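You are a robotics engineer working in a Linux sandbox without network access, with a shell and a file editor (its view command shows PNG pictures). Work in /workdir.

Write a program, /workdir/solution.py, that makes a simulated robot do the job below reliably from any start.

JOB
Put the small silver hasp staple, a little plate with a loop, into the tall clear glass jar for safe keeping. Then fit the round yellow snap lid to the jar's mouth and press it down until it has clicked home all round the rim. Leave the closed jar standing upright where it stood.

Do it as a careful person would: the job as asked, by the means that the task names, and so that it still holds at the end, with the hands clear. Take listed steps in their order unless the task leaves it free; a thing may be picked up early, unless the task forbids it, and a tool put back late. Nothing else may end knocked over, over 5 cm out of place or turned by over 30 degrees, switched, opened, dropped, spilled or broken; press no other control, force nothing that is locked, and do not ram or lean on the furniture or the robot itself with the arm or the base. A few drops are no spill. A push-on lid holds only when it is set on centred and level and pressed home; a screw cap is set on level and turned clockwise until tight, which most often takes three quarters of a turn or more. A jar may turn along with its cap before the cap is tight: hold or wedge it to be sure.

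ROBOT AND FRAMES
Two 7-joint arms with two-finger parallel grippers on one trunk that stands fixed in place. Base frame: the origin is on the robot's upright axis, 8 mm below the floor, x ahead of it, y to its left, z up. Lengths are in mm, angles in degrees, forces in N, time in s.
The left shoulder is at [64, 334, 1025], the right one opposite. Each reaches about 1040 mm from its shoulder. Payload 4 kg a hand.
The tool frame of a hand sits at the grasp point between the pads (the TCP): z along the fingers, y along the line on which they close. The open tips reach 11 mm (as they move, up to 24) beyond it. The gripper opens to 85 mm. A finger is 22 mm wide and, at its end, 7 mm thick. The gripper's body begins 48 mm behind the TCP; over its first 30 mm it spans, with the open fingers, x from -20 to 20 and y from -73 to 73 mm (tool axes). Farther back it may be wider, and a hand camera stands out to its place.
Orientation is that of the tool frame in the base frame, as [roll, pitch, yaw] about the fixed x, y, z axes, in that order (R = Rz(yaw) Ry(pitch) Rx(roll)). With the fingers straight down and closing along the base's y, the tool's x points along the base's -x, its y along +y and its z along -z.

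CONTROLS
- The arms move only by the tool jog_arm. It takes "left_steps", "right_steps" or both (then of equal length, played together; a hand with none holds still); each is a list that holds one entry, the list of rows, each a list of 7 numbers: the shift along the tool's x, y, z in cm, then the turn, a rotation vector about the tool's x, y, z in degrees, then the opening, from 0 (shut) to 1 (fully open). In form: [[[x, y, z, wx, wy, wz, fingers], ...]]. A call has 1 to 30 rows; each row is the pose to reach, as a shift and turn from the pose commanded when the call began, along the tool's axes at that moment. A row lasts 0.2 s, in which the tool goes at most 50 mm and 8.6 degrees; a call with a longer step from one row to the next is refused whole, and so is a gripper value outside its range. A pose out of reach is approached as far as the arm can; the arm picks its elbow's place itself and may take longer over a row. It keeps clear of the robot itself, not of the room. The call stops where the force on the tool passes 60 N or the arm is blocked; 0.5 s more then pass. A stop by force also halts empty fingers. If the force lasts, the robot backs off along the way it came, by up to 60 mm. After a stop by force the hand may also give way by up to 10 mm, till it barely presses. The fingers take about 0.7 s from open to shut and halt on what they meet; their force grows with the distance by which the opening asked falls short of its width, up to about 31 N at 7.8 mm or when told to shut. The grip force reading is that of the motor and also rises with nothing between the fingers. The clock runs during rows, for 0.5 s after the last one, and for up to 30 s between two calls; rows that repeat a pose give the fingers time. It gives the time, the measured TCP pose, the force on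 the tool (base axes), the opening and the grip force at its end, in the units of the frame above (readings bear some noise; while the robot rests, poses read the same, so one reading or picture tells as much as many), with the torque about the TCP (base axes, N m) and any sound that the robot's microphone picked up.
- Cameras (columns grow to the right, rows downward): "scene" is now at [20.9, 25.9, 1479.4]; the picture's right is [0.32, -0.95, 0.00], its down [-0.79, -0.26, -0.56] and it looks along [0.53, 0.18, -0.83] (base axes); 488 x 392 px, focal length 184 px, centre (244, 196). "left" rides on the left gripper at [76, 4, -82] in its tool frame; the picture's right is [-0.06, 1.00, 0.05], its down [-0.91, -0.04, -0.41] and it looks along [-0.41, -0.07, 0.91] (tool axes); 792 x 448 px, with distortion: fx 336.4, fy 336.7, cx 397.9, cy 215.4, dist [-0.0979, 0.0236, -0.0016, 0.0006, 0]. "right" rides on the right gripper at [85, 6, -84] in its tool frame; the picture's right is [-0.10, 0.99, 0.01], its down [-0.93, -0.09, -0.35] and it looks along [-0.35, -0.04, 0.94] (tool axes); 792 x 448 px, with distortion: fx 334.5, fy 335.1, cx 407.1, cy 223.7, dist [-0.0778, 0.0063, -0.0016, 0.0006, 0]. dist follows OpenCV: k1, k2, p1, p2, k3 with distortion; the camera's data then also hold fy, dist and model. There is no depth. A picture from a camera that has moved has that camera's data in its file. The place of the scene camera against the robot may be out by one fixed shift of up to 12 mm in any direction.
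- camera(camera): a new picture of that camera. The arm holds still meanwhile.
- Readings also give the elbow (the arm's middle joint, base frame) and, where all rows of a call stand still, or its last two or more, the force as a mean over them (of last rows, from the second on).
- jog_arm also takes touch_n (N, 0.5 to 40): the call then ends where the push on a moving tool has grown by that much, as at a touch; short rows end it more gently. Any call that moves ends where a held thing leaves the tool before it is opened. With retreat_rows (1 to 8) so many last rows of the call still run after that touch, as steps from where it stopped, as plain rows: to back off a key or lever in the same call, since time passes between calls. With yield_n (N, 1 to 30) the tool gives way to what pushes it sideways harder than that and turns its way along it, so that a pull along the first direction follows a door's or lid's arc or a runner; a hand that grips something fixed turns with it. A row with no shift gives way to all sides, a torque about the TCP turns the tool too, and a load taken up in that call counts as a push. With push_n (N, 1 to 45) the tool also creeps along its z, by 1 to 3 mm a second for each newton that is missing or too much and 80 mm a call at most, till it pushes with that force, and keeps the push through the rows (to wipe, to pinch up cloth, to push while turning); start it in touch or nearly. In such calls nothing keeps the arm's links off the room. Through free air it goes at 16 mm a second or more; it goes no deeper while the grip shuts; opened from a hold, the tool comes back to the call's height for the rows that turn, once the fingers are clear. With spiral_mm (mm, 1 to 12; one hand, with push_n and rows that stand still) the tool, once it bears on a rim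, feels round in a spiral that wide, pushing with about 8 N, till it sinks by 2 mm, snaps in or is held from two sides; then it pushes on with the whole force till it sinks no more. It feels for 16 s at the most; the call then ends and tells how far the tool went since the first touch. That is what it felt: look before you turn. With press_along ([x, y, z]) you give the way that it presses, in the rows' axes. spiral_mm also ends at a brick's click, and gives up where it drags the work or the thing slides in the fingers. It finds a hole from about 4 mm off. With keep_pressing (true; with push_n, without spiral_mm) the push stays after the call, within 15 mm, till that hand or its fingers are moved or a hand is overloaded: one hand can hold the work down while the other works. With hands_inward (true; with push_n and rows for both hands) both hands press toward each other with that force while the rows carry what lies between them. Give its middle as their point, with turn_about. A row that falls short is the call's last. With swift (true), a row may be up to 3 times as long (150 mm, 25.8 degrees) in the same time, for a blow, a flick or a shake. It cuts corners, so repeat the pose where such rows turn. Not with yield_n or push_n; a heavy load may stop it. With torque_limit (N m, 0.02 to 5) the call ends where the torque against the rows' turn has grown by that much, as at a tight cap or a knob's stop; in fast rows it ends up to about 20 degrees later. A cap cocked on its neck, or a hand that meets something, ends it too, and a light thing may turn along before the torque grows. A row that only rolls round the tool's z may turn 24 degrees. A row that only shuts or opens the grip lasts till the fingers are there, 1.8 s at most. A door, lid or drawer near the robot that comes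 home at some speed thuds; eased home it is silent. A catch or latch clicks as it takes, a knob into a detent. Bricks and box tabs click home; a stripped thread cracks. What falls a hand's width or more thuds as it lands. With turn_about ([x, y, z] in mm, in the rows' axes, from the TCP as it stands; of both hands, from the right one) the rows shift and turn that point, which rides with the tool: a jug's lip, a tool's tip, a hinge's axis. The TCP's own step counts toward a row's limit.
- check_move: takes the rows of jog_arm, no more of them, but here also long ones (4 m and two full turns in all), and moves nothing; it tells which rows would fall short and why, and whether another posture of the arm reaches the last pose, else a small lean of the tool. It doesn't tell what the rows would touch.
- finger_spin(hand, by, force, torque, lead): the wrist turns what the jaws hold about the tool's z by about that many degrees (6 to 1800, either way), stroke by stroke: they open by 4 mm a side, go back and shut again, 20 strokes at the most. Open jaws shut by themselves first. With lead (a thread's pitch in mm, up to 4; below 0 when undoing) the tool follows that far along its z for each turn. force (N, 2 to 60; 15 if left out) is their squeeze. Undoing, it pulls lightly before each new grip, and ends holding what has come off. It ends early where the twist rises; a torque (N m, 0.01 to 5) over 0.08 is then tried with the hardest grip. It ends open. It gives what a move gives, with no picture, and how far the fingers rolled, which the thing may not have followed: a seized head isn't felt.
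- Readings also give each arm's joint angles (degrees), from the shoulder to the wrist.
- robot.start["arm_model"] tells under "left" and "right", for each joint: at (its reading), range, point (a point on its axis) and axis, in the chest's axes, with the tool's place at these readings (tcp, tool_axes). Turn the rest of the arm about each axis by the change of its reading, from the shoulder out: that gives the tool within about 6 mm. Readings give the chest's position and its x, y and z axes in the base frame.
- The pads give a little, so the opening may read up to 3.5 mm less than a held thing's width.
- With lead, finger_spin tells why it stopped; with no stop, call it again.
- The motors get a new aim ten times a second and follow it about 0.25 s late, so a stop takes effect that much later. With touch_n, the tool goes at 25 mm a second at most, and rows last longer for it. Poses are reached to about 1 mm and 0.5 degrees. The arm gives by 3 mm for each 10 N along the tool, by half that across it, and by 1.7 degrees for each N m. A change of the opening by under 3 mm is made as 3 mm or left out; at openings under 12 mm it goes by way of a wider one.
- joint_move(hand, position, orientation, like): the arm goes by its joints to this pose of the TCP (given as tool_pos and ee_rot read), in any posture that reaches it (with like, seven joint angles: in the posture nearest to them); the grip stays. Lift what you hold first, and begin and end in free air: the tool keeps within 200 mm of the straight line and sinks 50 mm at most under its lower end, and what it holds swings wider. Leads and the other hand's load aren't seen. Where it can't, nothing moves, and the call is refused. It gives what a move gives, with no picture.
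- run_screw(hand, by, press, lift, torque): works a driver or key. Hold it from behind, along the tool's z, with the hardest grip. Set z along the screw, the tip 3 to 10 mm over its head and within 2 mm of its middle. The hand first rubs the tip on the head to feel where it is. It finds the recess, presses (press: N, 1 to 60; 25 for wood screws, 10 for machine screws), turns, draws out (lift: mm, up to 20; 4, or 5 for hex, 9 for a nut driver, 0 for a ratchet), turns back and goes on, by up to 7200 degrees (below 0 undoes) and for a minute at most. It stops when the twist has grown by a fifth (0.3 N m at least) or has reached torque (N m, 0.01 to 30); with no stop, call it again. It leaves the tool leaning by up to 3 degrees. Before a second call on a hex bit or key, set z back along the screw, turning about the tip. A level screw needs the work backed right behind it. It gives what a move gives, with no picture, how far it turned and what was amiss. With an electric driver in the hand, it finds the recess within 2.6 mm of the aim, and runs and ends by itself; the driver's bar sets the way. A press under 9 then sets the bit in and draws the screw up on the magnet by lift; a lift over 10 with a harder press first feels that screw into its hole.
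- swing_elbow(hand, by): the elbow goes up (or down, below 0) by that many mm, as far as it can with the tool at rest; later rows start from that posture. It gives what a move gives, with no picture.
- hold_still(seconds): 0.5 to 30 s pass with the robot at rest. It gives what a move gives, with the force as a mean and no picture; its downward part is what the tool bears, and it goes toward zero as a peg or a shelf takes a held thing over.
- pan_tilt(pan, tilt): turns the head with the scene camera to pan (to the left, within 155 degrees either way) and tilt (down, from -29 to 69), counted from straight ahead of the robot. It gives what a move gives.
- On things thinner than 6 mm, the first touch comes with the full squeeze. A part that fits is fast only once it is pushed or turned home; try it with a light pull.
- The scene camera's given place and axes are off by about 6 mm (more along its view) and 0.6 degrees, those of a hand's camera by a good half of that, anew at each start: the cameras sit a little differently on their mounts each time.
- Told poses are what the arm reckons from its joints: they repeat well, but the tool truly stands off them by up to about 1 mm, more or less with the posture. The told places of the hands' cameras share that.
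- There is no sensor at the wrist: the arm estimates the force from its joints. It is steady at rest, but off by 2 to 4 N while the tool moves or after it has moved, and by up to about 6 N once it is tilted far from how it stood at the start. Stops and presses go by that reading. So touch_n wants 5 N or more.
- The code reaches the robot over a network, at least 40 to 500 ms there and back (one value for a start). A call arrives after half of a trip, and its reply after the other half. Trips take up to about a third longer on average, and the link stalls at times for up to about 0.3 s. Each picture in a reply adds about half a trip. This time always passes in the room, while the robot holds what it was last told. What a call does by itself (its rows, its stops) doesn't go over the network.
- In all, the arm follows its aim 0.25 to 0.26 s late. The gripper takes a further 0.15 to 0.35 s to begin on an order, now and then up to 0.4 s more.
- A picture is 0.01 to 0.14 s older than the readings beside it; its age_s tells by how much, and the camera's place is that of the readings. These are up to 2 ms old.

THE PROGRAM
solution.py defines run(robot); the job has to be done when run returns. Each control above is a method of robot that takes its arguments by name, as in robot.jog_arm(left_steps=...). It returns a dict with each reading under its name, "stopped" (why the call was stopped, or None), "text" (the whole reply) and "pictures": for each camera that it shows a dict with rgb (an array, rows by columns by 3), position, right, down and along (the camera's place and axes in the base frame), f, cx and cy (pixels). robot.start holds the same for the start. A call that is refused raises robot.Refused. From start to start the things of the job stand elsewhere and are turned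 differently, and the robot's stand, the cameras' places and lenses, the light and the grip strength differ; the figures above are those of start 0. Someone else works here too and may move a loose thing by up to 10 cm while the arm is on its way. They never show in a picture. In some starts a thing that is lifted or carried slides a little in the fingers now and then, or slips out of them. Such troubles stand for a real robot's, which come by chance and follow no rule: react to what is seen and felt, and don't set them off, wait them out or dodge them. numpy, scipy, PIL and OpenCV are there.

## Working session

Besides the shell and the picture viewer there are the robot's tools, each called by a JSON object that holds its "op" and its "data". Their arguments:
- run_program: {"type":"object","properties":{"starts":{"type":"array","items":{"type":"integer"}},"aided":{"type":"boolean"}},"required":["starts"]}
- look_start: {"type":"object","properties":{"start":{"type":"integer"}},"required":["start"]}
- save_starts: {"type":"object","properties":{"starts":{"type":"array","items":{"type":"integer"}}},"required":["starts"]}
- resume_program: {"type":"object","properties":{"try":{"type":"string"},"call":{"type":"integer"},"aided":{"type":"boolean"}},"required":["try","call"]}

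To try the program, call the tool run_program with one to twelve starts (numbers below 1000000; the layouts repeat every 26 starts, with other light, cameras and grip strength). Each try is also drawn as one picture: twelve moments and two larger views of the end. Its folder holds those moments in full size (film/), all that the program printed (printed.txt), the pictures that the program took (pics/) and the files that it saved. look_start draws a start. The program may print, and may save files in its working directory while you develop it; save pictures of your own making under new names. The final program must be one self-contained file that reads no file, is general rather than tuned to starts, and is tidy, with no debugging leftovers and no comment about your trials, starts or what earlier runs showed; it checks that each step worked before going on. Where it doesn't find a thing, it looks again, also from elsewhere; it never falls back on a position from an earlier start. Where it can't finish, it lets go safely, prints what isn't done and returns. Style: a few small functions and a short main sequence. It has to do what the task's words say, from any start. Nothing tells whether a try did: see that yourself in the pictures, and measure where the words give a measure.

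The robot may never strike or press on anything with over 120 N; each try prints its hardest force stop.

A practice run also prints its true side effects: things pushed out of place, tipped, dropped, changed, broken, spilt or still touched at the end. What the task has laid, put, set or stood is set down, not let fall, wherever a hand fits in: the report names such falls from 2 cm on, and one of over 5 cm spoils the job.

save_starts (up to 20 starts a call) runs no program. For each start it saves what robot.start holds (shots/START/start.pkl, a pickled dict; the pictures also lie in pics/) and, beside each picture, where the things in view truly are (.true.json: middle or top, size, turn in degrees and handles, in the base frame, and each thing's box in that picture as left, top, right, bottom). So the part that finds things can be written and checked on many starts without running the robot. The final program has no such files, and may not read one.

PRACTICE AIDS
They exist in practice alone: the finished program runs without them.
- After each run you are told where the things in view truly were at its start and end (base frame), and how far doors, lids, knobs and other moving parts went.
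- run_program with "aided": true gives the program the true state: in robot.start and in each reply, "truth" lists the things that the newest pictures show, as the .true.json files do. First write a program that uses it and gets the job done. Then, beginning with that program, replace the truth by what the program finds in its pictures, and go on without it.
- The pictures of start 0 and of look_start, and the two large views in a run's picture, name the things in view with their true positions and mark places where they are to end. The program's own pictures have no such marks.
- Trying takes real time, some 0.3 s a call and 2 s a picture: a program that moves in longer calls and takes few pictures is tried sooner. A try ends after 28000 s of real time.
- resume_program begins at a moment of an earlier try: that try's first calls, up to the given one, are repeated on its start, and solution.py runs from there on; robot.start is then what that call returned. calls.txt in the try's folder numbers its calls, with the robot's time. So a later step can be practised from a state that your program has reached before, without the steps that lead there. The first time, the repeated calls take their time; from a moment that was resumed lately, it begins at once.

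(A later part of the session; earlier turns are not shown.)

```bash
cd /workdir && cat parts/d_task.py && cat mk.sh lh.sh lg.sh e13.py
```

```text
# ---------------------------------------------------------------- the staple

def pick_staple(arms, scene):
    """Look closely at the staple, feel for the bench beside it and pinch its loop."""
    staple = scene.find_staple()
    hand, turn = plan_reach([staple.foot], PINCH_JAWS, [(scene.jar, JAR_HEIGHT), (scene.lid, LID_HEIGHT)], staple.yaw)
    lean = abs(turn[2, 1])

    def above(height):
        return {hand: pose_with(PINCH_POINT, staple.foot + height * UP, turn)}

    arms.go(stance(ASIDE) | above(TRAVEL_HEIGHT), jaws=PINCH_JAWS)
    scene.check_jar(scene.look())
    arms.go(above(60), step=10, touch_n=10)
    near = fit_staple(scene.look([hand]), staple.foot)
    if near.score < 0.38:
        scene.doubted.append(staple.foot)
        raise scene.missing("staple")
    staple = near
    arms.go(above(30), step=10, touch_n=8)
    arms.move(above(-8), step=2, touch_n=6)
    floor = arms.corners(hand, -1)[:, 2].min() - 7 * lean + 0.3
    if abs(floor - scene.bench) > min(7, 2.5 + scene.bench_error):
        raise Setback("the fingers did not come down on the bench beside the staple")
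    scene.bench, scene.bench_error = floor, 0.4
    arms.move(arms.shifted([hand], (6 - 10 * lean) * UP))
    arms.move(arms.shifted([hand], 0), jaws=0, rest=2)
    scene.staple_grip = arms.aim[hand]
    arms.rise(scene.overhead())
    if not arms.pinches(hand):
        raise Setback("the fingers came up without the staple")


def lower_into_jar(arms, scene, hand):
    """Reach as deep into the jar as the hand fits, and let the staple go there."""
    heading = bearing(scene.jar - SHOULDER[hand])
    overs = [pose_with(PINCH_POINT, scene.jar + TRAVEL_HEIGHT * UP + ahead * unit(heading), attitude(heading, pitch))
             for pitch, ahead in ((80, 7), (72, 12), (65, 15), (58, 18), (51, 18), (45, 18))]
    position, turn = next((pose for pose in overs if can_reach(hand, pose)), overs[-1])
    depth = next(d for d in count(60) if clearance((position - d * UP, turn), 16, scene.jar, JAR_HEIGHT) < 3)
    arms.go(stance(ASIDE) | {hand: (position, turn)}, step=20)
    scene.check_jar(scene.look())
    arms.go(arms.shifted([hand], -depth * UP), step=5, touch_n=7)
    scene.check_jar(scene.look())
    if not arms.pinches(hand):
        raise Setback("the staple has slipped from the fingers")
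    arms.heard = ""
    arms.move(arms.shifted([hand], 0), jaws=arms.opening(hand) + 14, rest=4)
    if "thud" not in arms.heard:
        raise Setback("the staple was not heard to land")


def put_staple_back(arms, scene):
    for hand in filter(arms.pinches, HANDS):
        position, turn = scene.staple_grip
        arms.move(stance(ASIDE) | {hand: (position + TRAVEL_HEIGHT * UP, turn)})
        arms.move({hand: (position, turn)}, step=10, touch_n=8)
        arms.move(arms.shifted([hand], 0), jaws=PINCH_JAWS)
        arms.rise(scene.overhead())


def stow_staple(arms, scene):
    if not any(map(arms.pinches, HANDS)):
        if scene.staple_in_jar():
            return
        pick_staple(arms, scene)
    lower_into_jar(arms, scene, next(filter(arms.pinches, HANDS)))


# ---------------------------------------------------------------- the lid

def round_lid(foot, headings, radius):
    return {hand: rim_pose(foot, heading, radius) for hand, heading in zip(HANDS, headings)}


class LidHold:
    """The lid squeezed between the four fingertips of both hands."""

    def __init__(self, arms, headings, radius):
        self.arms, self.headings, self.radius = arms, headings, radius
        self.squeeze, self.trim, self.idle = 8.0, 0.0, 0.0

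    def across(self):
        return unit(self.headings.mean() + 90)

    def pressure(self):
        return (self.arms.force("left") - self.arms.force("right")) @ self.across() / 2

    def feel(self):
        """The lid's foot, from the circle through the fingertips; also evens out the next move's hold."""
        corners = np.vstack([self.arms.corners(hand, 1) for hand in HANDS])
        middle = corners.mean(0)
        flat = (corners - middle)[:, :2]
        middle[:2] += np.linalg.lstsq(np.c_[2 * flat, np.ones(4)], (flat ** 2).sum(1), rcond=None)[0][:2]
        if abs(span(corners - middle).mean() - self.radius) > 4.5:
            raise Setback("the lid is not between the hands")
        lacking = RIM_FORCE - (self.pressure() - self.idle)
        if abs(lacking) > 1.5:
            self.squeeze = np.clip(self.squeeze + 0.6 * lacking, 7, 20)
        self.trim += 0.35 * (corners[2:, 2].mean() - corners[:2, 2].mean())
        return middle - RIM_HEIGHT * UP

    def move(self, foot, step, jaws=None):
        for _ in range(3):
            inward = self.trim * UP - self.squeeze * self.across()
            goals = {hand: rim_pose(foot + SIDE[hand] * inward, heading, self.radius)
                     for hand, heading in zip(HANDS, self.headings)}
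            arrived = self.arms.move(goals, jaws, step, rest=2, give=40)
            felt = self.feel()
            if arrived:
                return felt
        raise Setback("the hands are held up")

    def take(self, foot):
        self.arms.move(round_lid(foot, self.headings, self.radius + 0.6), step=4, rest=2)
        self.idle = self.pressure()
        for lift, jaws in ((0, RIM_JAWS), (0, RIM_JAWS), (0, RIM_PINCH), (20, RIM_PINCH)):
            self.move(foot + lift * UP, 4, jaws)

    def carry(self, start, end, headings, height):
        """Lift the lid from one foot to a height and bring it over another."""
        way = np.linspace(np.r_[start[:2], height], np.r_[end[:2], height], 3)
        for foot, self.headings in zip(way, np.linspace(self.headings, headings, 3)):
            self.move(foot, 15)

    def lower(self, foot):
        """Centre the lid exactly above a foot, then go down to it slowly."""
        aim = above = foot + 22 * UP
        for _ in range(5):
            miss = above - self.move(aim, 5)
            if span(miss) < 0.4:
                break
            aim = aim + miss
        return self.move(aim + foot - above, 2)

    def release(self):
        """Take the squeeze off and open the fingers where they are, then draw them back."""
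        for back in (0, RIM_GAP):
            self.arms.back_off({hand: (self.arms.pose(hand)[0] - back * unit(heading), attitude(heading, RIM_PITCH))
                                for hand, heading in zip(HANDS, self.headings)}, jaws=JAWS_OPEN, step=7, rest=2)


def slide_lid(arms, scene):
    """Draw the lid over the bench with a fingertip, to where both hands can take it."""
    spot = plan_slide(scene)
    hand, turn = plan_reach([scene.lid + 20 * UP, spot + 20 * UP], 0, [(scene.jar, JAR_HEIGHT)])

    def above(height):
        return {hand: pose_with([-11, 0, tip_reach(0)], scene.lid + height * UP, turn)}

    arms.go(stance(ASIDE) | above(TRAVEL_HEIGHT), jaws=0)
    arms.go(above(LID_HEIGHT + 10), step=10, touch_n=10)
    if arms.move(above(LID_HEIGHT - 16), step=2, touch_n=6):
        raise Setback("the fingertip did not meet the lid")
    arms.move(arms.shifted([hand], -8 * UP), step=3, give=40)
    arms.move(arms.shifted([hand], spot - scene.lid), step=6, give=40)
    arms.rise(scene.overhead())


def reach_round_lid(arms, scene):
    """Bring the fingertips down beside the lid's rim, looking on the way; return the lid's foot."""
    headings, radius = plan_carry(scene)[0], LID_RADIUS + RIM_GAP
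    arms.go(round_lid(np.r_[scene.lid[:2], scene.bench + CARRY_HEIGHT + 25], headings, radius), jaws=RIM_JAWS)
    views = scene.look()
    scene.check_jar(views)
    foot = spot_lid(views, scene.lid, (10, 10, 0))
    arms.go(round_lid(foot + 2 * UP, headings, radius), step=8, touch_n=10)
    return spot_lid(scene.look(), foot)


@contextmanager
def lid_over_jar(arms, scene, foot, radius):
    """Hold the lid above the jar; let go afterwards, or on a setback first put it back where it lay."""
    (first, last), height = plan_carry(scene), scene.bench + CARRY_HEIGHT
    hold = LidHold(arms, first, radius)
    try:
        hold.take(foot)
        hold.carry(foot, scene.jar, last, height)
        yield hold
    except Setback:
        hold.carry(hold.feel(), foot, first, height)
        hold.move(foot, 8)
        raise
    finally:
        hold.release()


def turn_lid_over(arms, scene, foot):
    """Lay an upturned lid on the jar's rim, pinch the part that juts out, roll it over and lay it back."""
    with lid_over_jar(arms, scene, np.r_[foot[:2], scene.bench + 2.5], PLUG_RADIUS) as hold:
        hold.lower(scene.perch())
    arms.rise(scene.overhead())

    def at(back, lift, roll):
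        place = scene.perch() + (LID_HEIGHT / 2 + lift) * UP - (LID_RADIUS / 2 + back) * unit(TURN_HEADING)
        return {"right": pose_with([0, 0, tip_reach(LID_HEIGHT)], place, attitude(TURN_HEADING, 0, roll))}

    arms.unfold(stance(ASIDE) | at(60, 70, 0))
    for *pose, jaws in ((60, 0, 90, 50), (0, 0, 90, 50), (0, 0, 90, 20), (0, 60, 90, 20), (0, 60, 0, 20),
                        (0, 60, -90, 20), (0, 0, -90, 20), (0, 0, -90, 50), (60, 0, -90, 50), (60, 70, 0, 50)):
        arms.go(at(*pose), jaws=jaws, step=8, rest=2)


def set_lid_on(arms, scene, foot):
    """Lower the lid into the jar's mouth; where it rides on the rim, try again close by."""
    with lid_over_jar(arms, scene, np.r_[foot[:2], max(foot[2], scene.bench)], LID_RADIUS) as hold:
        slid = 0
        for aside in (0, *3.5 * unit(np.arange(0, 360, 60)), 0):
            felt = hold.lower(scene.seat() + aside - (7 + slid) * UP)
            seen = spot_lid(scene.look(), felt)
            slid, proud = seen[2] - felt[2], seen[2] - scene.seat()[2]
            if proud < SEAT_PLAY:
                break
        if not -4.5 < proud < 7:
            raise Setback("the lid does not sink into the jar's mouth")


def press_lid(arms, foot, headings):
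    """Press with four fingertips spaced round the lid, harder and harder until it has snapped."""
    tips = np.array([-11, 0, tip_reach(PRESS_JAWS)])
    spots = {hand: foot + LID_HEIGHT * UP + SIDE[hand] * PRESS_OFFSET * unit(headings.mean() + 90) for hand in HANDS}

    def above(height):
        return {hand: pose_with(tips, spots[hand] + height * UP, attitude(heading, PRESS_PITCH))
                for hand, heading in zip(HANDS, headings)}

    def load():
        return sum(arms.force(hand)[2] for hand in HANDS)

    arms.rise(foot[2] + 75)
    arms.go(above(30), jaws=PRESS_JAWS, step=20)
    arms.go(above(5), step=5, rest=2)
    idle = load()
    for _ in range(16):
        drift = {hand: (arms.corners(hand, -1).mean(0) - spots[hand]) * [1, 1, 0] for hand in HANDS}
        arms.move({hand: (position - 4.5 * UP - drift[hand], turn) for hand, (position, turn) in arms.aim.items()},
                  step=3, rest=2, give=80)
        if load() - idle > PRESS_FORCES["snap" not in arms.heard]:
            break
    arms.back_off(above(18), step=4)
    arms.rise(foot[2] + 75)
    if "snap" not in arms.heard:
        raise Setback("the lid did not snap")


def fit_lid(arms, scene):
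    if span(scene.lid - scene.jar) > JAR_RADIUS and widest(rim_grips(scene.lid, scene.jar)) < 141:
        slide_lid(arms, scene)
        scene.survey()
    foot = reach_round_lid(arms, scene)
    if foot[2] < scene.bench - PLUG_HEIGHT / 2:
        turn_lid_over(arms, scene, foot)
        scene.survey()
        foot = reach_round_lid(arms, scene)
    set_lid_on(arms, scene, foot)
    scene.check_lid_seated()


def close_jar(arms, scene):
    if not scene.lid_seated():
        fit_lid(arms, scene)
    press_lid(arms, scene.lid, plan_carry(scene)[1])
    scene.check_lid_seated()


# ---------------------------------------------------------------- the job

def persist(step, arms, scene, tries=8):
    """Survey the bench and try the step, anew after each setback; True once it has worked."""
    for _ in range(tries):
        try:
            scene.survey()
            step(arms, scene)
            return True
        except (Setback, arms.robot.Refused) as setback:
            print(f"{step.__name__}: {setback}")
        finally:
            arms.rise(scene.overhead())
    return False


def run(robot):
    arms = Arms(robot)
    scene = Scene(arms)
    if not persist(stow_staple, arms, scene):
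        put_staple_back(arms, scene)
        print("Not done: the staple is not in the jar, and the lid is not on.")
    elif not persist(close_jar, arms, scene):
        print("Not done: the staple is in the jar, but the lid is not pressed home.")
    else:
        print("Done: the staple is in the jar and the lid has snapped home.")
    arms.move(stance(ASIDE))
cat parts/[a-d]_*.py > main.py
cat main.py "$@" > solution.py
python3 -c "import main"
# compact lid log
grep -v '   pic\|fit_staple\|calibrate' runs/$1/log.txt | sed 's/np.float[0-9]*//g; s/; the commanded pose.*//; s/ \[[ 0-9-]*\]$//; s/{.step.: \([0-9]*\).*give.: 40}/s\1/; s/  */ /g; s/ hd -*[0-9]*//' | awk "/${2:-plan_carry}/{f=1} f" | awk '/unfold/{s=2;next} s>0{s--;next} {print}' | awk '/^[0-9]/{printf "\n%s",$0;next} /^ [lr] /{sub(/^ [lr] \[[^]]*\]/,"|");printf " %s",$0;next} /felt/{printf "%s",$0;next} {printf "\n%s",$0}' | head -${3:-60} | cut -c1-260
# usage: lg.sh run from-pattern n
grep -v '   pic\|fit_staple find\|calibrate' runs/$1/log.txt | sed 's/np.float[0-9]*//g; s/; the commanded pose.*//' | awk "/$2/{f=1} f" | head -${3:-60} | cut -c1-170
def _run(robot):
    arms = Arms(robot); scene = Scene(arms)
    print(persist(close_jar, arms, scene, 3))
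```

```bash
cd /workdir && cat parts/c_robot.py parts/a_geometry.py
```

```text
# ---------------------------------------------------------------- robot and scene

class Arms:
    """Moves the hands to poses in the base frame and keeps the newest readings."""

    def __init__(self, robot):
        self.robot, self.reading, self.heard = robot, robot.start, ""
        self.aim = {hand: self.pose(hand) for hand in HANDS}
        self.jaws = dict.fromkeys(HANDS, JAWS_OPEN)

    def pose(self, hand):
        turn = Rotation.from_euler("xyz", self.reading[hand + "_ee_rot"], degrees=True)
        return np.array(self.reading[hand + "_tool_pos"]), turn.as_matrix()

    def opening(self, hand):
        return self.reading[hand + "_opening"]

    def force(self, hand):
        return np.array(self.reading[hand + "_wrist_force"])

    def pinches(self, hand):
        return self.jaws[hand] == 0 and self.opening(hand) > 0.3

    def corners(self, hand, edge):
        """The upper (edge 1) or lower (edge -1) corners of a hand's two fingertips."""
        (position, turn), jaws = self.pose(hand), self.opening(hand)
        return np.array([position + turn @ [11 * edge, side * jaws / 2, tip_reach(jaws)] for side in (-1, 1)])

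    def unfold(self, goals):
        """Go to the goals by the joints, into postures with the elbows up and outward."""
        for hand, (position, turn) in goals.items():
            angles = Rotation.from_matrix(turn).as_euler("xyz", degrees=True)
            with suppress(self.robot.Refused):
                self.reading = self.robot.joint_move(hand=hand, position=position.tolist(), orientation=angles.tolist(),
                                                     like=[-25 * SIDE[hand], 45, -45 * SIDE[hand], 80, 0, 60, 0])
                self.aim[hand] = position, turn
        self.move(goals)

    def move(self, goals, jaws=None, step=40, rest=0, give=6, **options):
        """Go straight to the goals; True unless the move was stopped or ended more than `give` off."""
        changes = {}
        for hand, (position, turn) in goals.items():
            start, axes = self.aim[hand]
            self.jaws[hand] = self.jaws[hand] if jaws is None else jaws
            changes[hand] = axes.T @ (position - start), Rotation.from_matrix(axes.T @ turn).as_rotvec(degrees=True)
        count = min(int((np.linalg.norm(list(changes.values()), axis=2) / [step, 8]).max()) + 1, 30 - rest)
        shares = [min(row / count, 1) for row in range(1, count + rest + 1)]
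        for hand, (shift, turn) in changes.items():
            options[hand + "_steps"] = [[[*s * shift / 10, *s * turn, self.jaws[hand] / JAWS_OPEN] for s in shares]]
        self.reading = self.robot.jog_arm(**options)
        self.heard += "".join(line for line in self.reading["text"].splitlines() if line.startswith("heard"))
        arrived = [hand for hand in goals
                   if not self.reading["stopped"] and np.linalg.norm(self.pose(hand)[0] - goals[hand][0]) < give]
        self.aim.update({hand: goals[hand] if hand in arrived else self.pose(hand) for hand in goals})
        return len(arrived) == len(goals)

    def go(self, goals, **options):
        """A move that has to arrive."""
        if not self.move(goals, **options):
            raise Setback(self.reading["stopped"] or "a hand fell short of its goal")

    def shifted(self, hands, by):
        return {hand: (self.aim[hand][0] + by, self.aim[hand][1]) for hand in hands}

    def back_off(self, goals, **options):
        """Move out of contact; the robot halts such a move each time a thing leaves a hand."""
        return any(self.move(goals, **options) for _ in range(3))

    def rise(self, height):
        """Lift both hands straight up to at least this height, and open those that hold nothing."""
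        self.back_off({hand: (position + max(height - position[2], 0) * UP, turn)
                       for hand, (position, turn) in self.aim.items()}, step=20)
        empty = [hand for hand in HANDS if self.jaws[hand] < JAWS_OPEN and not self.pinches(hand)]
        if empty:
            self.move(self.shifted(empty, 0), jaws=JAWS_OPEN)


def stance(stands, shift=0):
    return {hand: (np.add(position, shift, dtype=float), attitude(heading, pitch))
            for hand, (position, heading, pitch) in zip(HANDS, stands)}


class Scene:
    """What is known of the bench and the things on it."""

    def __init__(self, arms):
        self.arms, self.mounts = arms, {hand: np.zeros(6) for hand in HANDS}
        self.bench = self.middle = self.jar = self.lid = self.staple_grip = None
        self.bench_error, self.misses, self.views, self.doubted = 30, 0, [], []

    def look(self, hands=HANDS):
        poses = {hand: self.arms.pose(hand) for hand in HANDS}
        jaws = {hand: self.arms.opening(hand) for hand in HANDS}
        return [View(hand, self.arms.robot.camera(camera=hand)["pictures"][hand], poses, jaws, self.mounts[hand])
                for hand in hands]

    def missing(self, thing):
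        """Note a failed search, so that the next survey is made from elsewhere."""
        self.misses += 1
        return Setback(f"the {thing} is not seen where it was sought")

    def doubts(self, spot):
        """How often a look has failed to show the thing expected at this spot."""
        return sum(span(spot - other) < 15 for other in self.doubted)

    def survey(self):
        """Photograph the bench from six places and find its height, the jar and the lid."""
        shift = LOOKOUT_SHIFTS[self.misses % len(LOOKOUT_SHIFTS)]
        middle, self.views = WORK_MIDDLE + shift, []
        for stands in LOOKOUTS:
            self.arms.unfold(stance(stands, shift))
            self.views += self.look()
        if self.bench is None:
            self.bench = max(np.arange(680.0, 900, 4),
                             key=lambda z: agreement(self.views, grid(middle + z * UP, WORK_HALF, 5)).mean())
        for _ in range(2):
            self.bench = calibrate(self.views, self.mounts, middle + self.bench * UP, self.bench_error)
        self.middle = middle + self.bench * UP
        self.jar, score = search(self.views, jar_evidence, self.middle, WORK_HALF, 5, (4, 3, 2, 1, 1))
        if score < 0.3:
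            raise self.missing("jar")
        on_bench = match_lid(self.views, self.middle, WORK_HALF)
        on_jar = match_lid(self.views, self.seat(), (35, 35, 10))
        self.lid, score = max(on_bench, on_jar, key=lambda match: match[1])
        if score < 0.3:
            raise self.missing("lid")

    def check_jar(self, views):
        """Call for a new survey if the jar seems gone, unless one has already confirmed this place."""
        total, weight = np.sum([jar_evidence(view, self.jar[None], 3) for view in views], 0)[:, 0]
        if weight > 0.4 and total < 0.2 * weight and not self.doubts(self.jar):
            self.doubted.append(self.jar)
            raise Setback("the jar seems to have moved")

    def staple_in_jar(self):
        return fit_staple(self.views, self.jar + JAR_FLOOR * UP, 32).score > 0.28

    def find_staple(self):
        def merit(glint, staple):
            return glint * staple.score / (1 + (span(staple.foot - self.jar) / 800) ** 2) / (1 + self.doubts(staple.foot))

        found = [(glint, fit_staple(self.views, spot)) for glint, spot in metal_glints(self.views, self.middle, WORK_HALF, 6)]
        return max(found, key=lambda pair: merit(*pair))[1]

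    def front_edge(self):
        """The direction into the bench, and how far along it the bench begins."""
        points = grid(self.middle, WORK_HALF, 4)
        flat = agreement(self.views, points) - 0.4
        edges = product(unit(np.arange(-30, 31, 2)), range(400, 800, 5))
        return max(edges, key=lambda edge: flat[points @ edge[0] > edge[1]].sum())

    def seat(self):
        """Where the lid's foot is when it lies in the jar's mouth."""
        return self.jar + (JAR_HEIGHT - PLUG_HEIGHT + 1) * UP

    def perch(self):
        """Where the lid's foot is when it lies on the jar's rim and juts out toward the right hand."""
        return self.jar + JAR_HEIGHT * UP - TURN_OVERHANG * unit(TURN_HEADING)

    def lid_seated(self):
        return span(self.lid - self.jar) < 8 and self.lid[2] - self.seat()[2] < SEAT_PLAY

    def check_lid_seated(self):
        self.lid = spot_lid(self.look(), self.seat())
        if not self.lid_seated():
            raise Setback("the lid does not lie in the jar's mouth")

    def overhead(self):
        return (self.bench or 0) + TRAVEL_HEIGHT + 15


# ---------------------------------------------------------------- planning

def plan_reach(spots, jaws, obstacles, yaw=None):
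    """The hand and attitude that best get down to these spots, if possible with the jaws along a yaw."""
    options = []
    for hand, heading, pitch, lean in product(HANDS, range(-100, 101, 5), (45, 55, 65), (0, -15, 15)):
        turn = attitude(heading, pitch, lean)
        poses = [pose_with(PINCH_POINT, spot + 14 * UP, turn) for spot in spots]
        if all(can_reach(hand, (position + (TRAVEL_HEIGHT - 14) * UP, turn)) for position, _ in poses):
            room = min(clearance(pose, jaws, *obstacle) for pose in poses for obstacle in obstacles)
            skew = 0 if yaw is None else abs((heading - yaw) % 180 - 90)
            way = spots[0] - SHOULDER[hand]
            strain = 0.03 * abs(heading - bearing(way)) + 0.03 * span(way) - 0.1 * pitch + 0.4 * abs(lean)
            if room > 0:
                options.append((min(room, 25) - 0.15 * skew - strain, hand, turn))
    if not options:
        raise Setback("no hand can get there")
    return max(options, key=lambda option: option[0])[1:]


def rim_grips(foot, jar):
    """Pairs of headings from which the left and the right hand can hold the lid at this foot."""
    lifted, on_jar = np.r_[foot[:2], jar[2] + CARRY_HEIGHT], span(foot - jar) < JAR_RADIUS
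    free = [[heading for heading in range(-114, 115, 3) if can_reach(hand, rim_pose(lifted, heading))
             and (on_jar or clearance(rim_pose(foot, heading), RIM_JAWS, jar, JAR_HEIGHT) > 12)] for hand in HANDS]
    return [np.array(pair) for pair in product(*free) if 126 <= pair[1] - pair[0] <= 168]


def widest(grips):
    return max(map(np.ptp, grips), default=0)


def plan_carry(scene):
    """Headings for taking the lid and for setting it on: far apart, with little turn in between."""
    ends = rim_grips(scene.lid, scene.jar), rim_grips(scene.jar, scene.jar)
    width = min(map(widest, ends))
    if not width:
        raise Setback("the hands can't reach round the lid")
    pairs = product(*([grip for grip in grips if np.ptp(grip) == width] for grips in ends))
    return min(pairs, key=lambda pair: abs(pair[0][0] - pair[1][0]) + 0.5 * abs(pair[1].mean()))


def plan_slide(scene):
    """A place nearby on the bench to which the lid can slide and where both hands get round it."""
    inward, edge = scene.front_edge()

    def merit(spot):
        passing = span(np.linspace(scene.lid, spot, 20) - scene.jar)
        if spot @ inward < min(edge + 60, scene.lid @ inward - 1) or passing.min() < min(passing[0], 2.4 * JAR_RADIUS):
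            return -np.inf
        return min(widest(rim_grips(spot, scene.jar)), 156) - 0.1 * span(spot - scene.lid)

    return max(grid(scene.lid, (210, 210, 0), 14).reshape(-1, 3), key=merit)


"""Put the hasp staple into the glass jar, then fit the snap lid and press it home.

The lid is wider than a gripper opens, so both hands carry it between their open fingertips.
Lengths are in mm and angles in degrees. A hand's pose is (position, rotation matrix) in the base
frame; a thing's foot is the middle of its underside.
"""
from collections import namedtuple
from contextlib import contextmanager, suppress
from functools import partial
from itertools import count, product

import cv2
import numpy as np
from scipy import ndimage
from scipy.optimize import least_squares
from scipy.spatial.transform import Rotation

UP = np.array([0.0, 0.0, 1.0])
HANDS = ("left", "right")
SIDE = {"left": 1, "right": -1}
SHOULDER = {hand: np.array([64.0, 334.0 * SIDE[hand], 1025.0]) for hand in HANDS}
ARM_REACH, HAND_LENGTH, JAWS_OPEN = 718, 310, 85

JAR_RADIUS, JAR_HEIGHT, JAR_FLOOR = 50.0, 164.0, 5.0
LID_RADIUS, LID_HEIGHT, PLUG_RADIUS, PLUG_HEIGHT = 49.5, 25.0, 44.5, 9.5
SEAT_PLAY = 2.3
# How the staple can lie: its plate's level half width, other half width, slope and middle's height.
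STAPLE_LIES = ((15, 11, 0, 1.5), (11, 15, 53, 13), (15, 11, 80, 11))

PINCH_POINT, PINCH_JAWS = np.array([0.0, 0.0, 16.0]), 50
RIM_PITCH, RIM_JAWS, RIM_PINCH, RIM_HEIGHT, RIM_GAP, RIM_FORCE = 45, 80, 76, 18, 10, 14
PRESS_PITCH, PRESS_JAWS, PRESS_OFFSET, PRESS_FORCES = 40, 44, 27, (36, 62)
TURN_HEADING, TURN_OVERHANG = 60, 33
TRAVEL_HEIGHT, CARRY_HEIGHT = 225, 190

WORK_MIDDLE, WORK_HALF = np.array([720.0, 0.0, 0.0]), (270, 560, 0)
# Position, heading and pitch of the left and the right hand while they photograph the bench, or wait.
LOOKOUTS = ((((520, 310, 1090), -5, 38), ((520, -230, 1090), 10, 38)),
            (((610, 110, 1070), 20, 48), ((680, -370, 1050), 70, 32)),
            (((680, 450, 1050), -70, 32), ((610, -20, 1070), -20, 48)))
LOOKOUT_SHIFTS = ((0, 0, 0), (20, 70, 0), (20, -90, 0), (-60, 0, 0))
ASIDE = (((670, 470, 1060), -65, 30), ((670, -450, 1060), 65, 30))
BRIGHT, BLUE = np.float32([1, 1, 1]) / 3, np.float32([-0.6, -0.4, 1])

Staple = namedtuple("Staple", "score foot yaw")


class Setback(Exception):
    """A step's check has failed."""


# ---------------------------------------------------------------- geometry

def unit(heading):
    angle = np.radians(heading)
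    return np.stack([np.cos(angle), np.sin(angle), 0 * angle], -1)


def bearing(way):
    return np.degrees(np.arctan2(way[..., 1], way[..., 0]))


def span(way):
    return np.hypot(way[..., 0], way[..., 1])


def grid(middle, half, step):
    axes = [np.arange(-(h // s), h // s + 1) * s for h, s in np.broadcast(half, step)]
    return (middle + np.stack(np.meshgrid(*axes, indexing="ij"), -1)).squeeze()


def attitude(heading, pitch, lean=0):
    """Fingers along the heading and pitched down, camera on top, the whole hand leaning sideways."""
    return Rotation.from_euler("yxz", [pitch, lean, heading], degrees=True).as_matrix()[:, ::-1] * [1, -1, 1]


def tip_reach(jaws):
    """How far the fingertips stand beyond the TCP."""
    return np.sqrt(57.5 ** 2 - (jaws / 2 - 5.5) ** 2) - 33


def pose_with(tool_point, place, turn):
    return place - turn @ tool_point, turn


def rim_pose(foot, heading, radius=LID_RADIUS):
    """Both fingertips' upper corners on a circle round the lid, at the height of its rim."""
    place = foot + RIM_HEIGHT * UP - np.sqrt(radius ** 2 - RIM_JAWS ** 2 / 4) * unit(heading)
    return pose_with([11, 0, tip_reach(RIM_JAWS)], place, attitude(heading, RIM_PITCH))


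def can_reach(hand, pose):
    return np.linalg.norm(pose[0] - HAND_LENGTH * pose[1][:, 2] - SHOULDER[hand]) < ARM_REACH


def hand_balls(pose, jaws):
    """Middles and radii of balls that cover the fingers, knuckles, camera and wrist."""
    half, tip = jaws / 2, tip_reach(jaws)
    one_side = [(0, half + 3, tip - 9, 12), (0, half + 8, tip - 30, 15), (0, half / 2 + 30, tip - 55, 18),
                (0, half / 4 + 44, -65, 20), (88, 0, -95, 26), (58, 30, -155, 22), (-35, 0, -82, 24),
                *((0, 0, z, 47) for z in range(-115, -HAND_LENGTH, -38))]
    balls = np.array([(x, y * side, z, r) for x, y, z, r in one_side for side in (-1, 1)])
    return pose[0] + balls[:, :3] @ pose[1].T, balls[:, 3]


def clearance(pose, jaws, foot, height):
    """Distance from a hand to the wall of the jar, or to the rim of the lid."""
    middles, radii = hand_balls(pose, jaws)
    above = np.maximum(middles[:, 2] - foot[2] - height, 0)
    return (np.hypot(span(middles - foot) - JAR_RADIUS + 2, above) - radii - 2).min()
```

```bash
cd /workdir && cat parts/b_vision.py && cat parts/z_dev.py && cat dv.py
```

```text
# ---------------------------------------------------------------- pictures

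class View:
    """A hand camera's picture, with corrections to the camera's place and a mask over the hands."""

    def __init__(self, hand, picture, poses, jaws, mount):
        self.picture, self.mount, self.nudge = picture, mount, np.zeros(3)
        self.colour = np.log(picture["rgb"].astype(np.float32) + 12)
        self.grey = self.colour.mean(2)
        self.free = np.zeros(self.grey.shape, np.float32)
        self.free[3:-3, 3:-3] = 1
        for other in HANDS:
            (self.mask_fingers if other == hand else self.mask_hand)(poses[other], jaws[other])

    def mask_fingers(self, pose, jaws):
        half, tip = jaws / 2, tip_reach(jaws)
        outline = [(14, half - 4, tip + 4), (14, half + 15, tip + 4), (14, half - 4, tip - 45),
                   (24, half + 38, tip - 45), (24, 76, -50), (24, 0, -50)]
        for side in (-1, 1):
            finger = np.array([(x * face, y * side, z) for x, y, z in outline for face in (-1, 1)])
            pixels = self.project(pose[0] + finger @ pose[1].T)
            cv2.fillConvexPoly(self.free, cv2.convexHull(pixels.astype(np.int32)), 0)

    def mask_hand(self, pose, jaws):
        middles, radii = hand_balls(pose, jaws)
        eye, axes = self.place()
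        for pixel, radius, depth in zip(self.project(middles), radii, (middles - eye) @ axes[2]):
            if depth > 2 * radius:
                cv2.circle(self.free, pixel.astype(int).tolist(), int(1.3 * radius * self.picture["f"] / depth), 0, -1)

    def place(self):
        told = np.array([self.picture[name] for name in ("right", "down", "along")])
        turn = Rotation.from_rotvec(self.mount[3:], degrees=True).as_matrix()
        return self.picture["position"] + self.mount[:3] @ told + self.nudge, turn @ told

    def project(self, points):
        eye, axes = self.place()
        x, y, z = np.moveaxis((points - eye) @ axes.T, -1, 0)
        x, y = x / np.maximum(z, 1), y / np.maximum(z, 1)
        lens = self.picture
        k1, k2, p1, p2, k3 = lens["dist"]
        r2 = np.minimum(x * x + y * y, 4)
        gain = 1 + r2 * (k1 + r2 * (k2 + r2 * k3)) + np.clip(2 * (p1 * y + p2 * x), -0.1, 0.1)
        return np.stack([lens["f"] * (x * gain + p2 * r2) + lens["cx"],
                         lens["fy"] * (y * gain + p1 * r2) + lens["cy"]], -1) - 0.5

    def sample(self, image, points):
        """The image's values at these points of the room, and whether each is in sight."""
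        pixels = self.project(points).astype(np.float32)
        return (cv2.remap(image, pixels, None, cv2.INTER_LINEAR, borderMode=cv2.BORDER_REPLICATE),
                cv2.remap(self.free, pixels, None, cv2.INTER_NEAREST))


def blur(image, sigma):
    return cv2.GaussianBlur(image, (0, 0), sigma)


def texture(view, points, sigma=0.7):
    flat, seen = view.sample(blur(view.grey, sigma), points)
    detail = blur(flat, 0.8) - blur(flat, 4)
    return detail / np.sqrt(blur(detail ** 2, 3) + 1e-5) * seen, seen


def agreement(views, points):
    """Near 1 where the views show the same texture at a level sheet of points, else near 0."""
    maps, seen = np.array([texture(view, points, 2) for view in views]).swapaxes(0, 1)
    power = (maps ** 2).sum(0)
    return blur(maps.sum(0) ** 2 - power, 4) / (blur((seen.sum(0) - 1) * power, 4) + 0.3)


def vertex(before, peak, after):
    return 0.5 * (before - after) / (before - 2 * peak + after - 1e-9)


def match_patches(views, middle, step=1.5, wide=22, slack=9):
    """Patches of bench seen twice: both views' numbers and where each view puts the patch."""
    points = grid(middle, WORK_HALF, step)
    maps, seen = zip(*(texture(view, points) for view in views))
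    eyes = np.array([view.place()[0] for view in views])
    for row, col in product(*(range(wide, size - wide, 20) for size in points.shape[:2])):
        window, spot = np.s_[row - wide:row + wide + 1, col - wide:col + wide + 1], points[row, col]
        nearest = [k for k in np.argsort(np.linalg.norm(eyes - spot, axis=1)) if seen[k][window].all()]
        for a, b in ((a, b) for n, a in enumerate(nearest[:2]) for b in nearest[n + 1:]):
            fit = cv2.matchTemplate(maps[b][window], maps[a][window][slack:-slack, slack:-slack], cv2.TM_CCOEFF_NORMED)
            i, j = np.unravel_index(fit.argmax(), fit.shape)
            if fit[i, j] > 0.6 and 0 < min(i, j) and max(i, j) < 2 * slack:
                shift = [i + vertex(*fit[i - 1:i + 2, j]) - slack, j + vertex(*fit[i, j - 1:j + 2]) - slack, 0]
                yield a, b, spot, spot + step * np.array(shift)


def calibrate(views, mounts, middle, doubt):
    """Adjust the cameras' places until the views agree on the bench top; return its height."""
    matches = list(match_patches(views, middle))
    if len(matches) < 30:
        raise Setback("the bench top can't be made out")
    pairs = np.array([match[:2] for match in matches])
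    rise = np.zeros(1)
    unknowns = [rise, *mounts.values(), *(view.nudge for view in views)]
    spread = np.r_[doubt, [2.5, 2.5, 3.5, 0.3, 0.3, 0.3] * 2, [0.4] * 3 * len(views)]

    def places():
        return [np.array(part)[pairs] for part in zip(*(view.place() for view in views))]

    def misfit(values):
        for unknown, part in zip(unknowns, np.split(values, np.cumsum([len(u) for u in unknowns]))):
            unknown[:] = part
        eyes, axes = places()
        ways = np.einsum("npij,npi->npj", axes, rays)
        hits = eyes + ways * (middle[2] + rise - eyes[..., 2:]) / ways[..., 2:]
        gaps = (hits[:, 0, :2] - hits[:, 1, :2]) / 0.5
        size = (gaps ** 2).sum(1, keepdims=True) + 1e-9
        return np.r_[(gaps * np.sqrt(np.log1p(size) / size)).ravel(), values / spread]

    old_eyes, old_axes = places()
    rays = np.einsum("npij,npj->npi", old_axes, np.array([match[2:] for match in matches]) - old_eyes)
    misfit(least_squares(misfit, np.concatenate(unknowns), x_scale=spread, ftol=1e-4, max_nfev=40).x)
    return middle[2] + rise[0]


# ---------------------------------------------------------------- finding things

def jar_evidence(view, feet, band):
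    """How much darker the glass is than its background along both upright outlines."""
    way = view.place()[0] - feet
    swing = np.degrees(np.arccos(JAR_RADIUS / np.maximum(span(way), JAR_RADIUS)))
    axis = feet[:, None] + np.linspace(22, JAR_HEIGHT - 6, int(50 / band))[:, None] * UP
    total = weight = 0
    for side in (-1, 1):
        out = unit(bearing(way) + side * swing)[:, None]
        outer, seen = view.sample(view.grey, axis + (JAR_RADIUS + band) * out)
        inner, also = view.sample(view.grey, axis + (JAR_RADIUS - band) * out)
        seen = seen * also * (span(way) > JAR_RADIUS + 15)[:, None]
        total += (np.clip((outer - inner) / 0.2, -1, 1) * seen).mean(1) / 2
        weight += seen.mean(1) / 2
    return total, weight


def lid_evidence(view, feet, band):
    """How much yellower the lid is than what shows just beyond its edge."""
    out = unit(np.arange(0, 360, 5 * max(band, 1)))
    near = (view.place()[0] - feet) @ out.T > LID_RADIUS + 10
    axis = feet[:, None] + np.where(near, PLUG_HEIGHT, LID_HEIGHT - 1)[..., None] * UP
    yellow = view.colour @ (0.5 * BRIGHT - BLUE)
    outer, seen = view.sample(yellow, axis + (LID_RADIUS + band) * out)
    inner, also = view.sample(yellow, axis + (LID_RADIUS - band) * out)
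    return (np.tanh((inner - outer) / 0.25) * seen * also).mean(1), (seen * also).mean(1)


def plate_evidence(lie, view, poses, band):
    """How clearly all four edges of the staple's plate show; a pose is foot and yaw."""
    across, along, slope, height = lie
    first = unit(poses[:, 3])
    second = unit(poses[:, 3] + 90) * np.cos(np.radians(slope)) + UP * np.sin(np.radians(slope))
    image = view.colour @ np.c_[BRIGHT / 0.15, BLUE / 0.08]
    scores, seen = [], 1
    for out, reach, way, length in ((first, across, second, along), (second, along, first, across)):
        line = poses[:, None, :3] + height * UP + np.linspace(3 - length, length - 3, 8)[:, None] * way[:, None]
        for side in (-1, 1):
            outer, free = view.sample(image, line + side * (reach + band) * out[:, None])
            step = view.sample(image, line + side * (reach - band) * out[:, None])[0] - outer
            halves = np.tanh(step).reshape(-1, 2, 4, 2).mean(2)
            scores.append((abs(halves[..., 0]) + halves[..., 1]) / 2)
            seen = seen * free.mean(1)
    return np.sort(np.hstack(scores), 1)[:, :6].mean(1) * seen, seen


def search(views, evidence, pose, half, step, bands):
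    """The pose with the best evidence and its score, sought on ever finer grids."""
    best = -1
    for band in bands:
        poses = grid(pose, half, step).reshape(-1, len(pose))
        total, weight = np.hstack([np.sum([evidence(view, part, band) for view in views], 0)
                                   for part in np.array_split(poses, len(poses) // 8000 + 1)])
        scores = total / (weight + 0.15 * len(views))
        pose, best = poses[scores.argmax()], max(best, scores.max())
        half, step = np.minimum(half, step), np.divide(step, 2)
    return pose, best


def match_lid(views, foot, half):
    return search(views, lid_evidence, foot, half, 5, (4, 3, 2, 1.2, 0.8))


def spot_lid(views, foot, half=(10, 10, 15)):
    """The foot of a lid that should be right under both cameras."""
    foot, score = match_lid(views, foot, half)
    if score < 0.3:
        raise Setback("the lid is not seen under the hands")
    return foot


def fit_staple(views, foot, half=10):
    fits = [search(views, partial(plate_evidence, lie), [*foot, 0], (half, half, 0, 180 if lie[2] else 90),
                   (2, 2, 1, 12), (2.5, 1.5, 1.5)) for lie in STAPLE_LIES]
    pose, score = max(fits, key=lambda fit: fit[1])
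    return Staple(score, pose[:3], pose[3])


def metal_glints(views, middle, half, count):
    """Strength and place of small spots that are bluer than the bench and shine anew in each view."""
    points = grid(middle + 3 * UP, half, 2)
    details, seen = [], []
    for view in views:
        flat, free = view.sample(view.colour @ np.c_[BRIGHT, BLUE], points)
        coarse = ndimage.median_filter(blur(flat, 1)[1::3, 1::3], (11, 11, 1))
        details.append(flat - cv2.resize(coarse, flat.shape[1::-1]))
        seen.append(cv2.erode(free, np.ones((9, 9)))[..., None])
    details, seen = np.array(details), np.array(seen)
    mean = (details * seen).sum(0) / (seen.sum(0) + 1e-6)
    change = (abs(details - mean) * seen).sum(0) / (seen.sum(0) + 0.5)
    metal = np.sqrt(np.clip(mean[..., 1], 0, 0.2) * np.minimum(change[..., 0] + 0.2 * abs(mean[..., 0]), 0.3))
    blob = blur(metal, 3) - 1.5 * blur(metal, 12)
    peaks = blob == ndimage.maximum_filter(blob, 21)
    best = np.argsort(-blob[peaks])[:count]
    return list(zip(blob[peaks][best], points[peaks][best] - 3 * UP))




# ======== dev logging
import pickle as _pk, inspect as _in
np.set_printoptions(precision=2, suppress=True, linewidth=220)
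_LOG=open('log.txt','w'); _PICS=[]; _T={}
def _log(*a): print(*a,file=_LOG,flush=True)
def _who(): return '/'.join(f.function for f in _in.stack()[2:5] if not f.function.startswith(('_','<','go','persist','run')))
def _truth(rep):
    for t in rep.get('truth') or []:
        if t['name'] in ('lid','glass storage jar','hasp staple'):
            v=(t['centre'],t['tilt'],t['yaw'])
            if _T.get(t['name'])!=v: _T[t['name']]=v; _log('      TRUTH',t['name'],*v)
_move=Arms.move
def _m(self,goals,*a,**kw):
    ok=_move(self,goals,*a,**kw); r=self.reading
    _log(r['clock'],_who(),a or kw,ok,r['stopped'] or '',[l for l in r['text'].splitlines() if l.startswith('heard')] or '')
    for h in goals: _log('     ',h[0],self.pose(h)[0],'err',(self.pose(h)[0]-goals[h][0]).round(1),'hd',round(bearing(goals[h][1][:,2])),'F',r[h+'_wrist_force'],'op',r[h+'_opening'],np.round(r[h+'_joint angles']).astype(int))
    return ok
Arms.move=_m
def _look(self,hands=HANDS):
    poses={h:self.arms.pose(h) for h in HANDS}; jaws={h:self.arms.opening(h) for h in HANDS}; out=[]
    for h in hands:
        rep=self.arms.robot.camera(camera=h); _truth(rep); v=View(h,rep['pictures'][h],poses,jaws,self.mounts[h]); out.append(v)
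        p=dict(rep['pictures'][h]); p['rgb']=cv2.imencode('.png',p['rgb'])[1]
        _PICS.append(dict(hand=h,picture=p,poses=poses,jaws=jaws,mount=v.mount,nudge=v.nudge,who=_who(),truth=dict(_T),bench=self.bench,jar=self.jar)); _log('   pic',len(_PICS)-1,h)
    return out
Scene.look=_look
def _wrap(name,fmt=lambda r:r):
    f=globals()[name]
    def _g(*a,**k):
        r=f(*a,**k); _log('  ',name,_who(),fmt(r)); return r
    globals()[name]=_g
for _n in ('calibrate','fit_staple','plan_carry','plan_slide'): _wrap(_n)
_wrap('plan_reach',lambda r:(r[0],round(bearing(r[1][:,2])),r[1][2]))
_wrap('metal_glints',lambda r:np.array([g for g,p in r])*100)
_search=search
def search(views,ev,*a):
    r=_search(views,ev,*a)
    if hasattr(ev,'__name__'): _log('   search',ev.__name__,_who(),r[0],round(r[1],2))
    return r
_cj=Scene.check_jar
def _c(self,views):
    _log('   check_jar',np.sum([jar_evidence(v,self.jar[None],3) for v in views],0)[:,0]); _cj(self,views)
Scene.check_jar=_c
_feel=LidHold.feel
def _f(self):
    r=_feel(self); _log('   felt',r,'squeeze',round(self.squeeze,1),'pressure',round(self.pressure()-self.idle,1),'idle',round(self.idle,1),'trim',round(self.trim,1)); return r
LidHold.feel=_f
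_run=run
def run(robot):
    try: _run(robot)
    finally: _pk.dump(_PICS,open('views.pkl','wb'))
import pickle,glob,time,sys
from main import *
from mont import mont
np.set_printoptions(precision=2,suppress=True,linewidth=220)
def views(d):
    P=pickle.load(open(f'runs/{d}/views.pkl','rb')); V=[]
    for p in P:
        pic=dict(p['picture']); pic['rgb']=cv2.imdecode(pic['rgb'],1)
        v=View(p['hand'],pic,p['poses'],p['jaws'],p['mount']); v.nudge=p['nudge']; v.p=p; V.append(v)
    return V
def show(V,cols=3,k=0.66,marks=None):
    ims=[]
    for v in V:
        im=v.picture['rgb'][...,::-1].copy()
        if marks is not None:
            for u in v.project(np.array(marks)): cv2.circle(im,u.round().astype(int).tolist(),1,(0,0,255),-1)
        ims.append(cv2.resize(im,None,fx=k,fy=k,interpolation=cv2.INTER_AREA))
    mont(ims,cols,'tmp/a.png')
```

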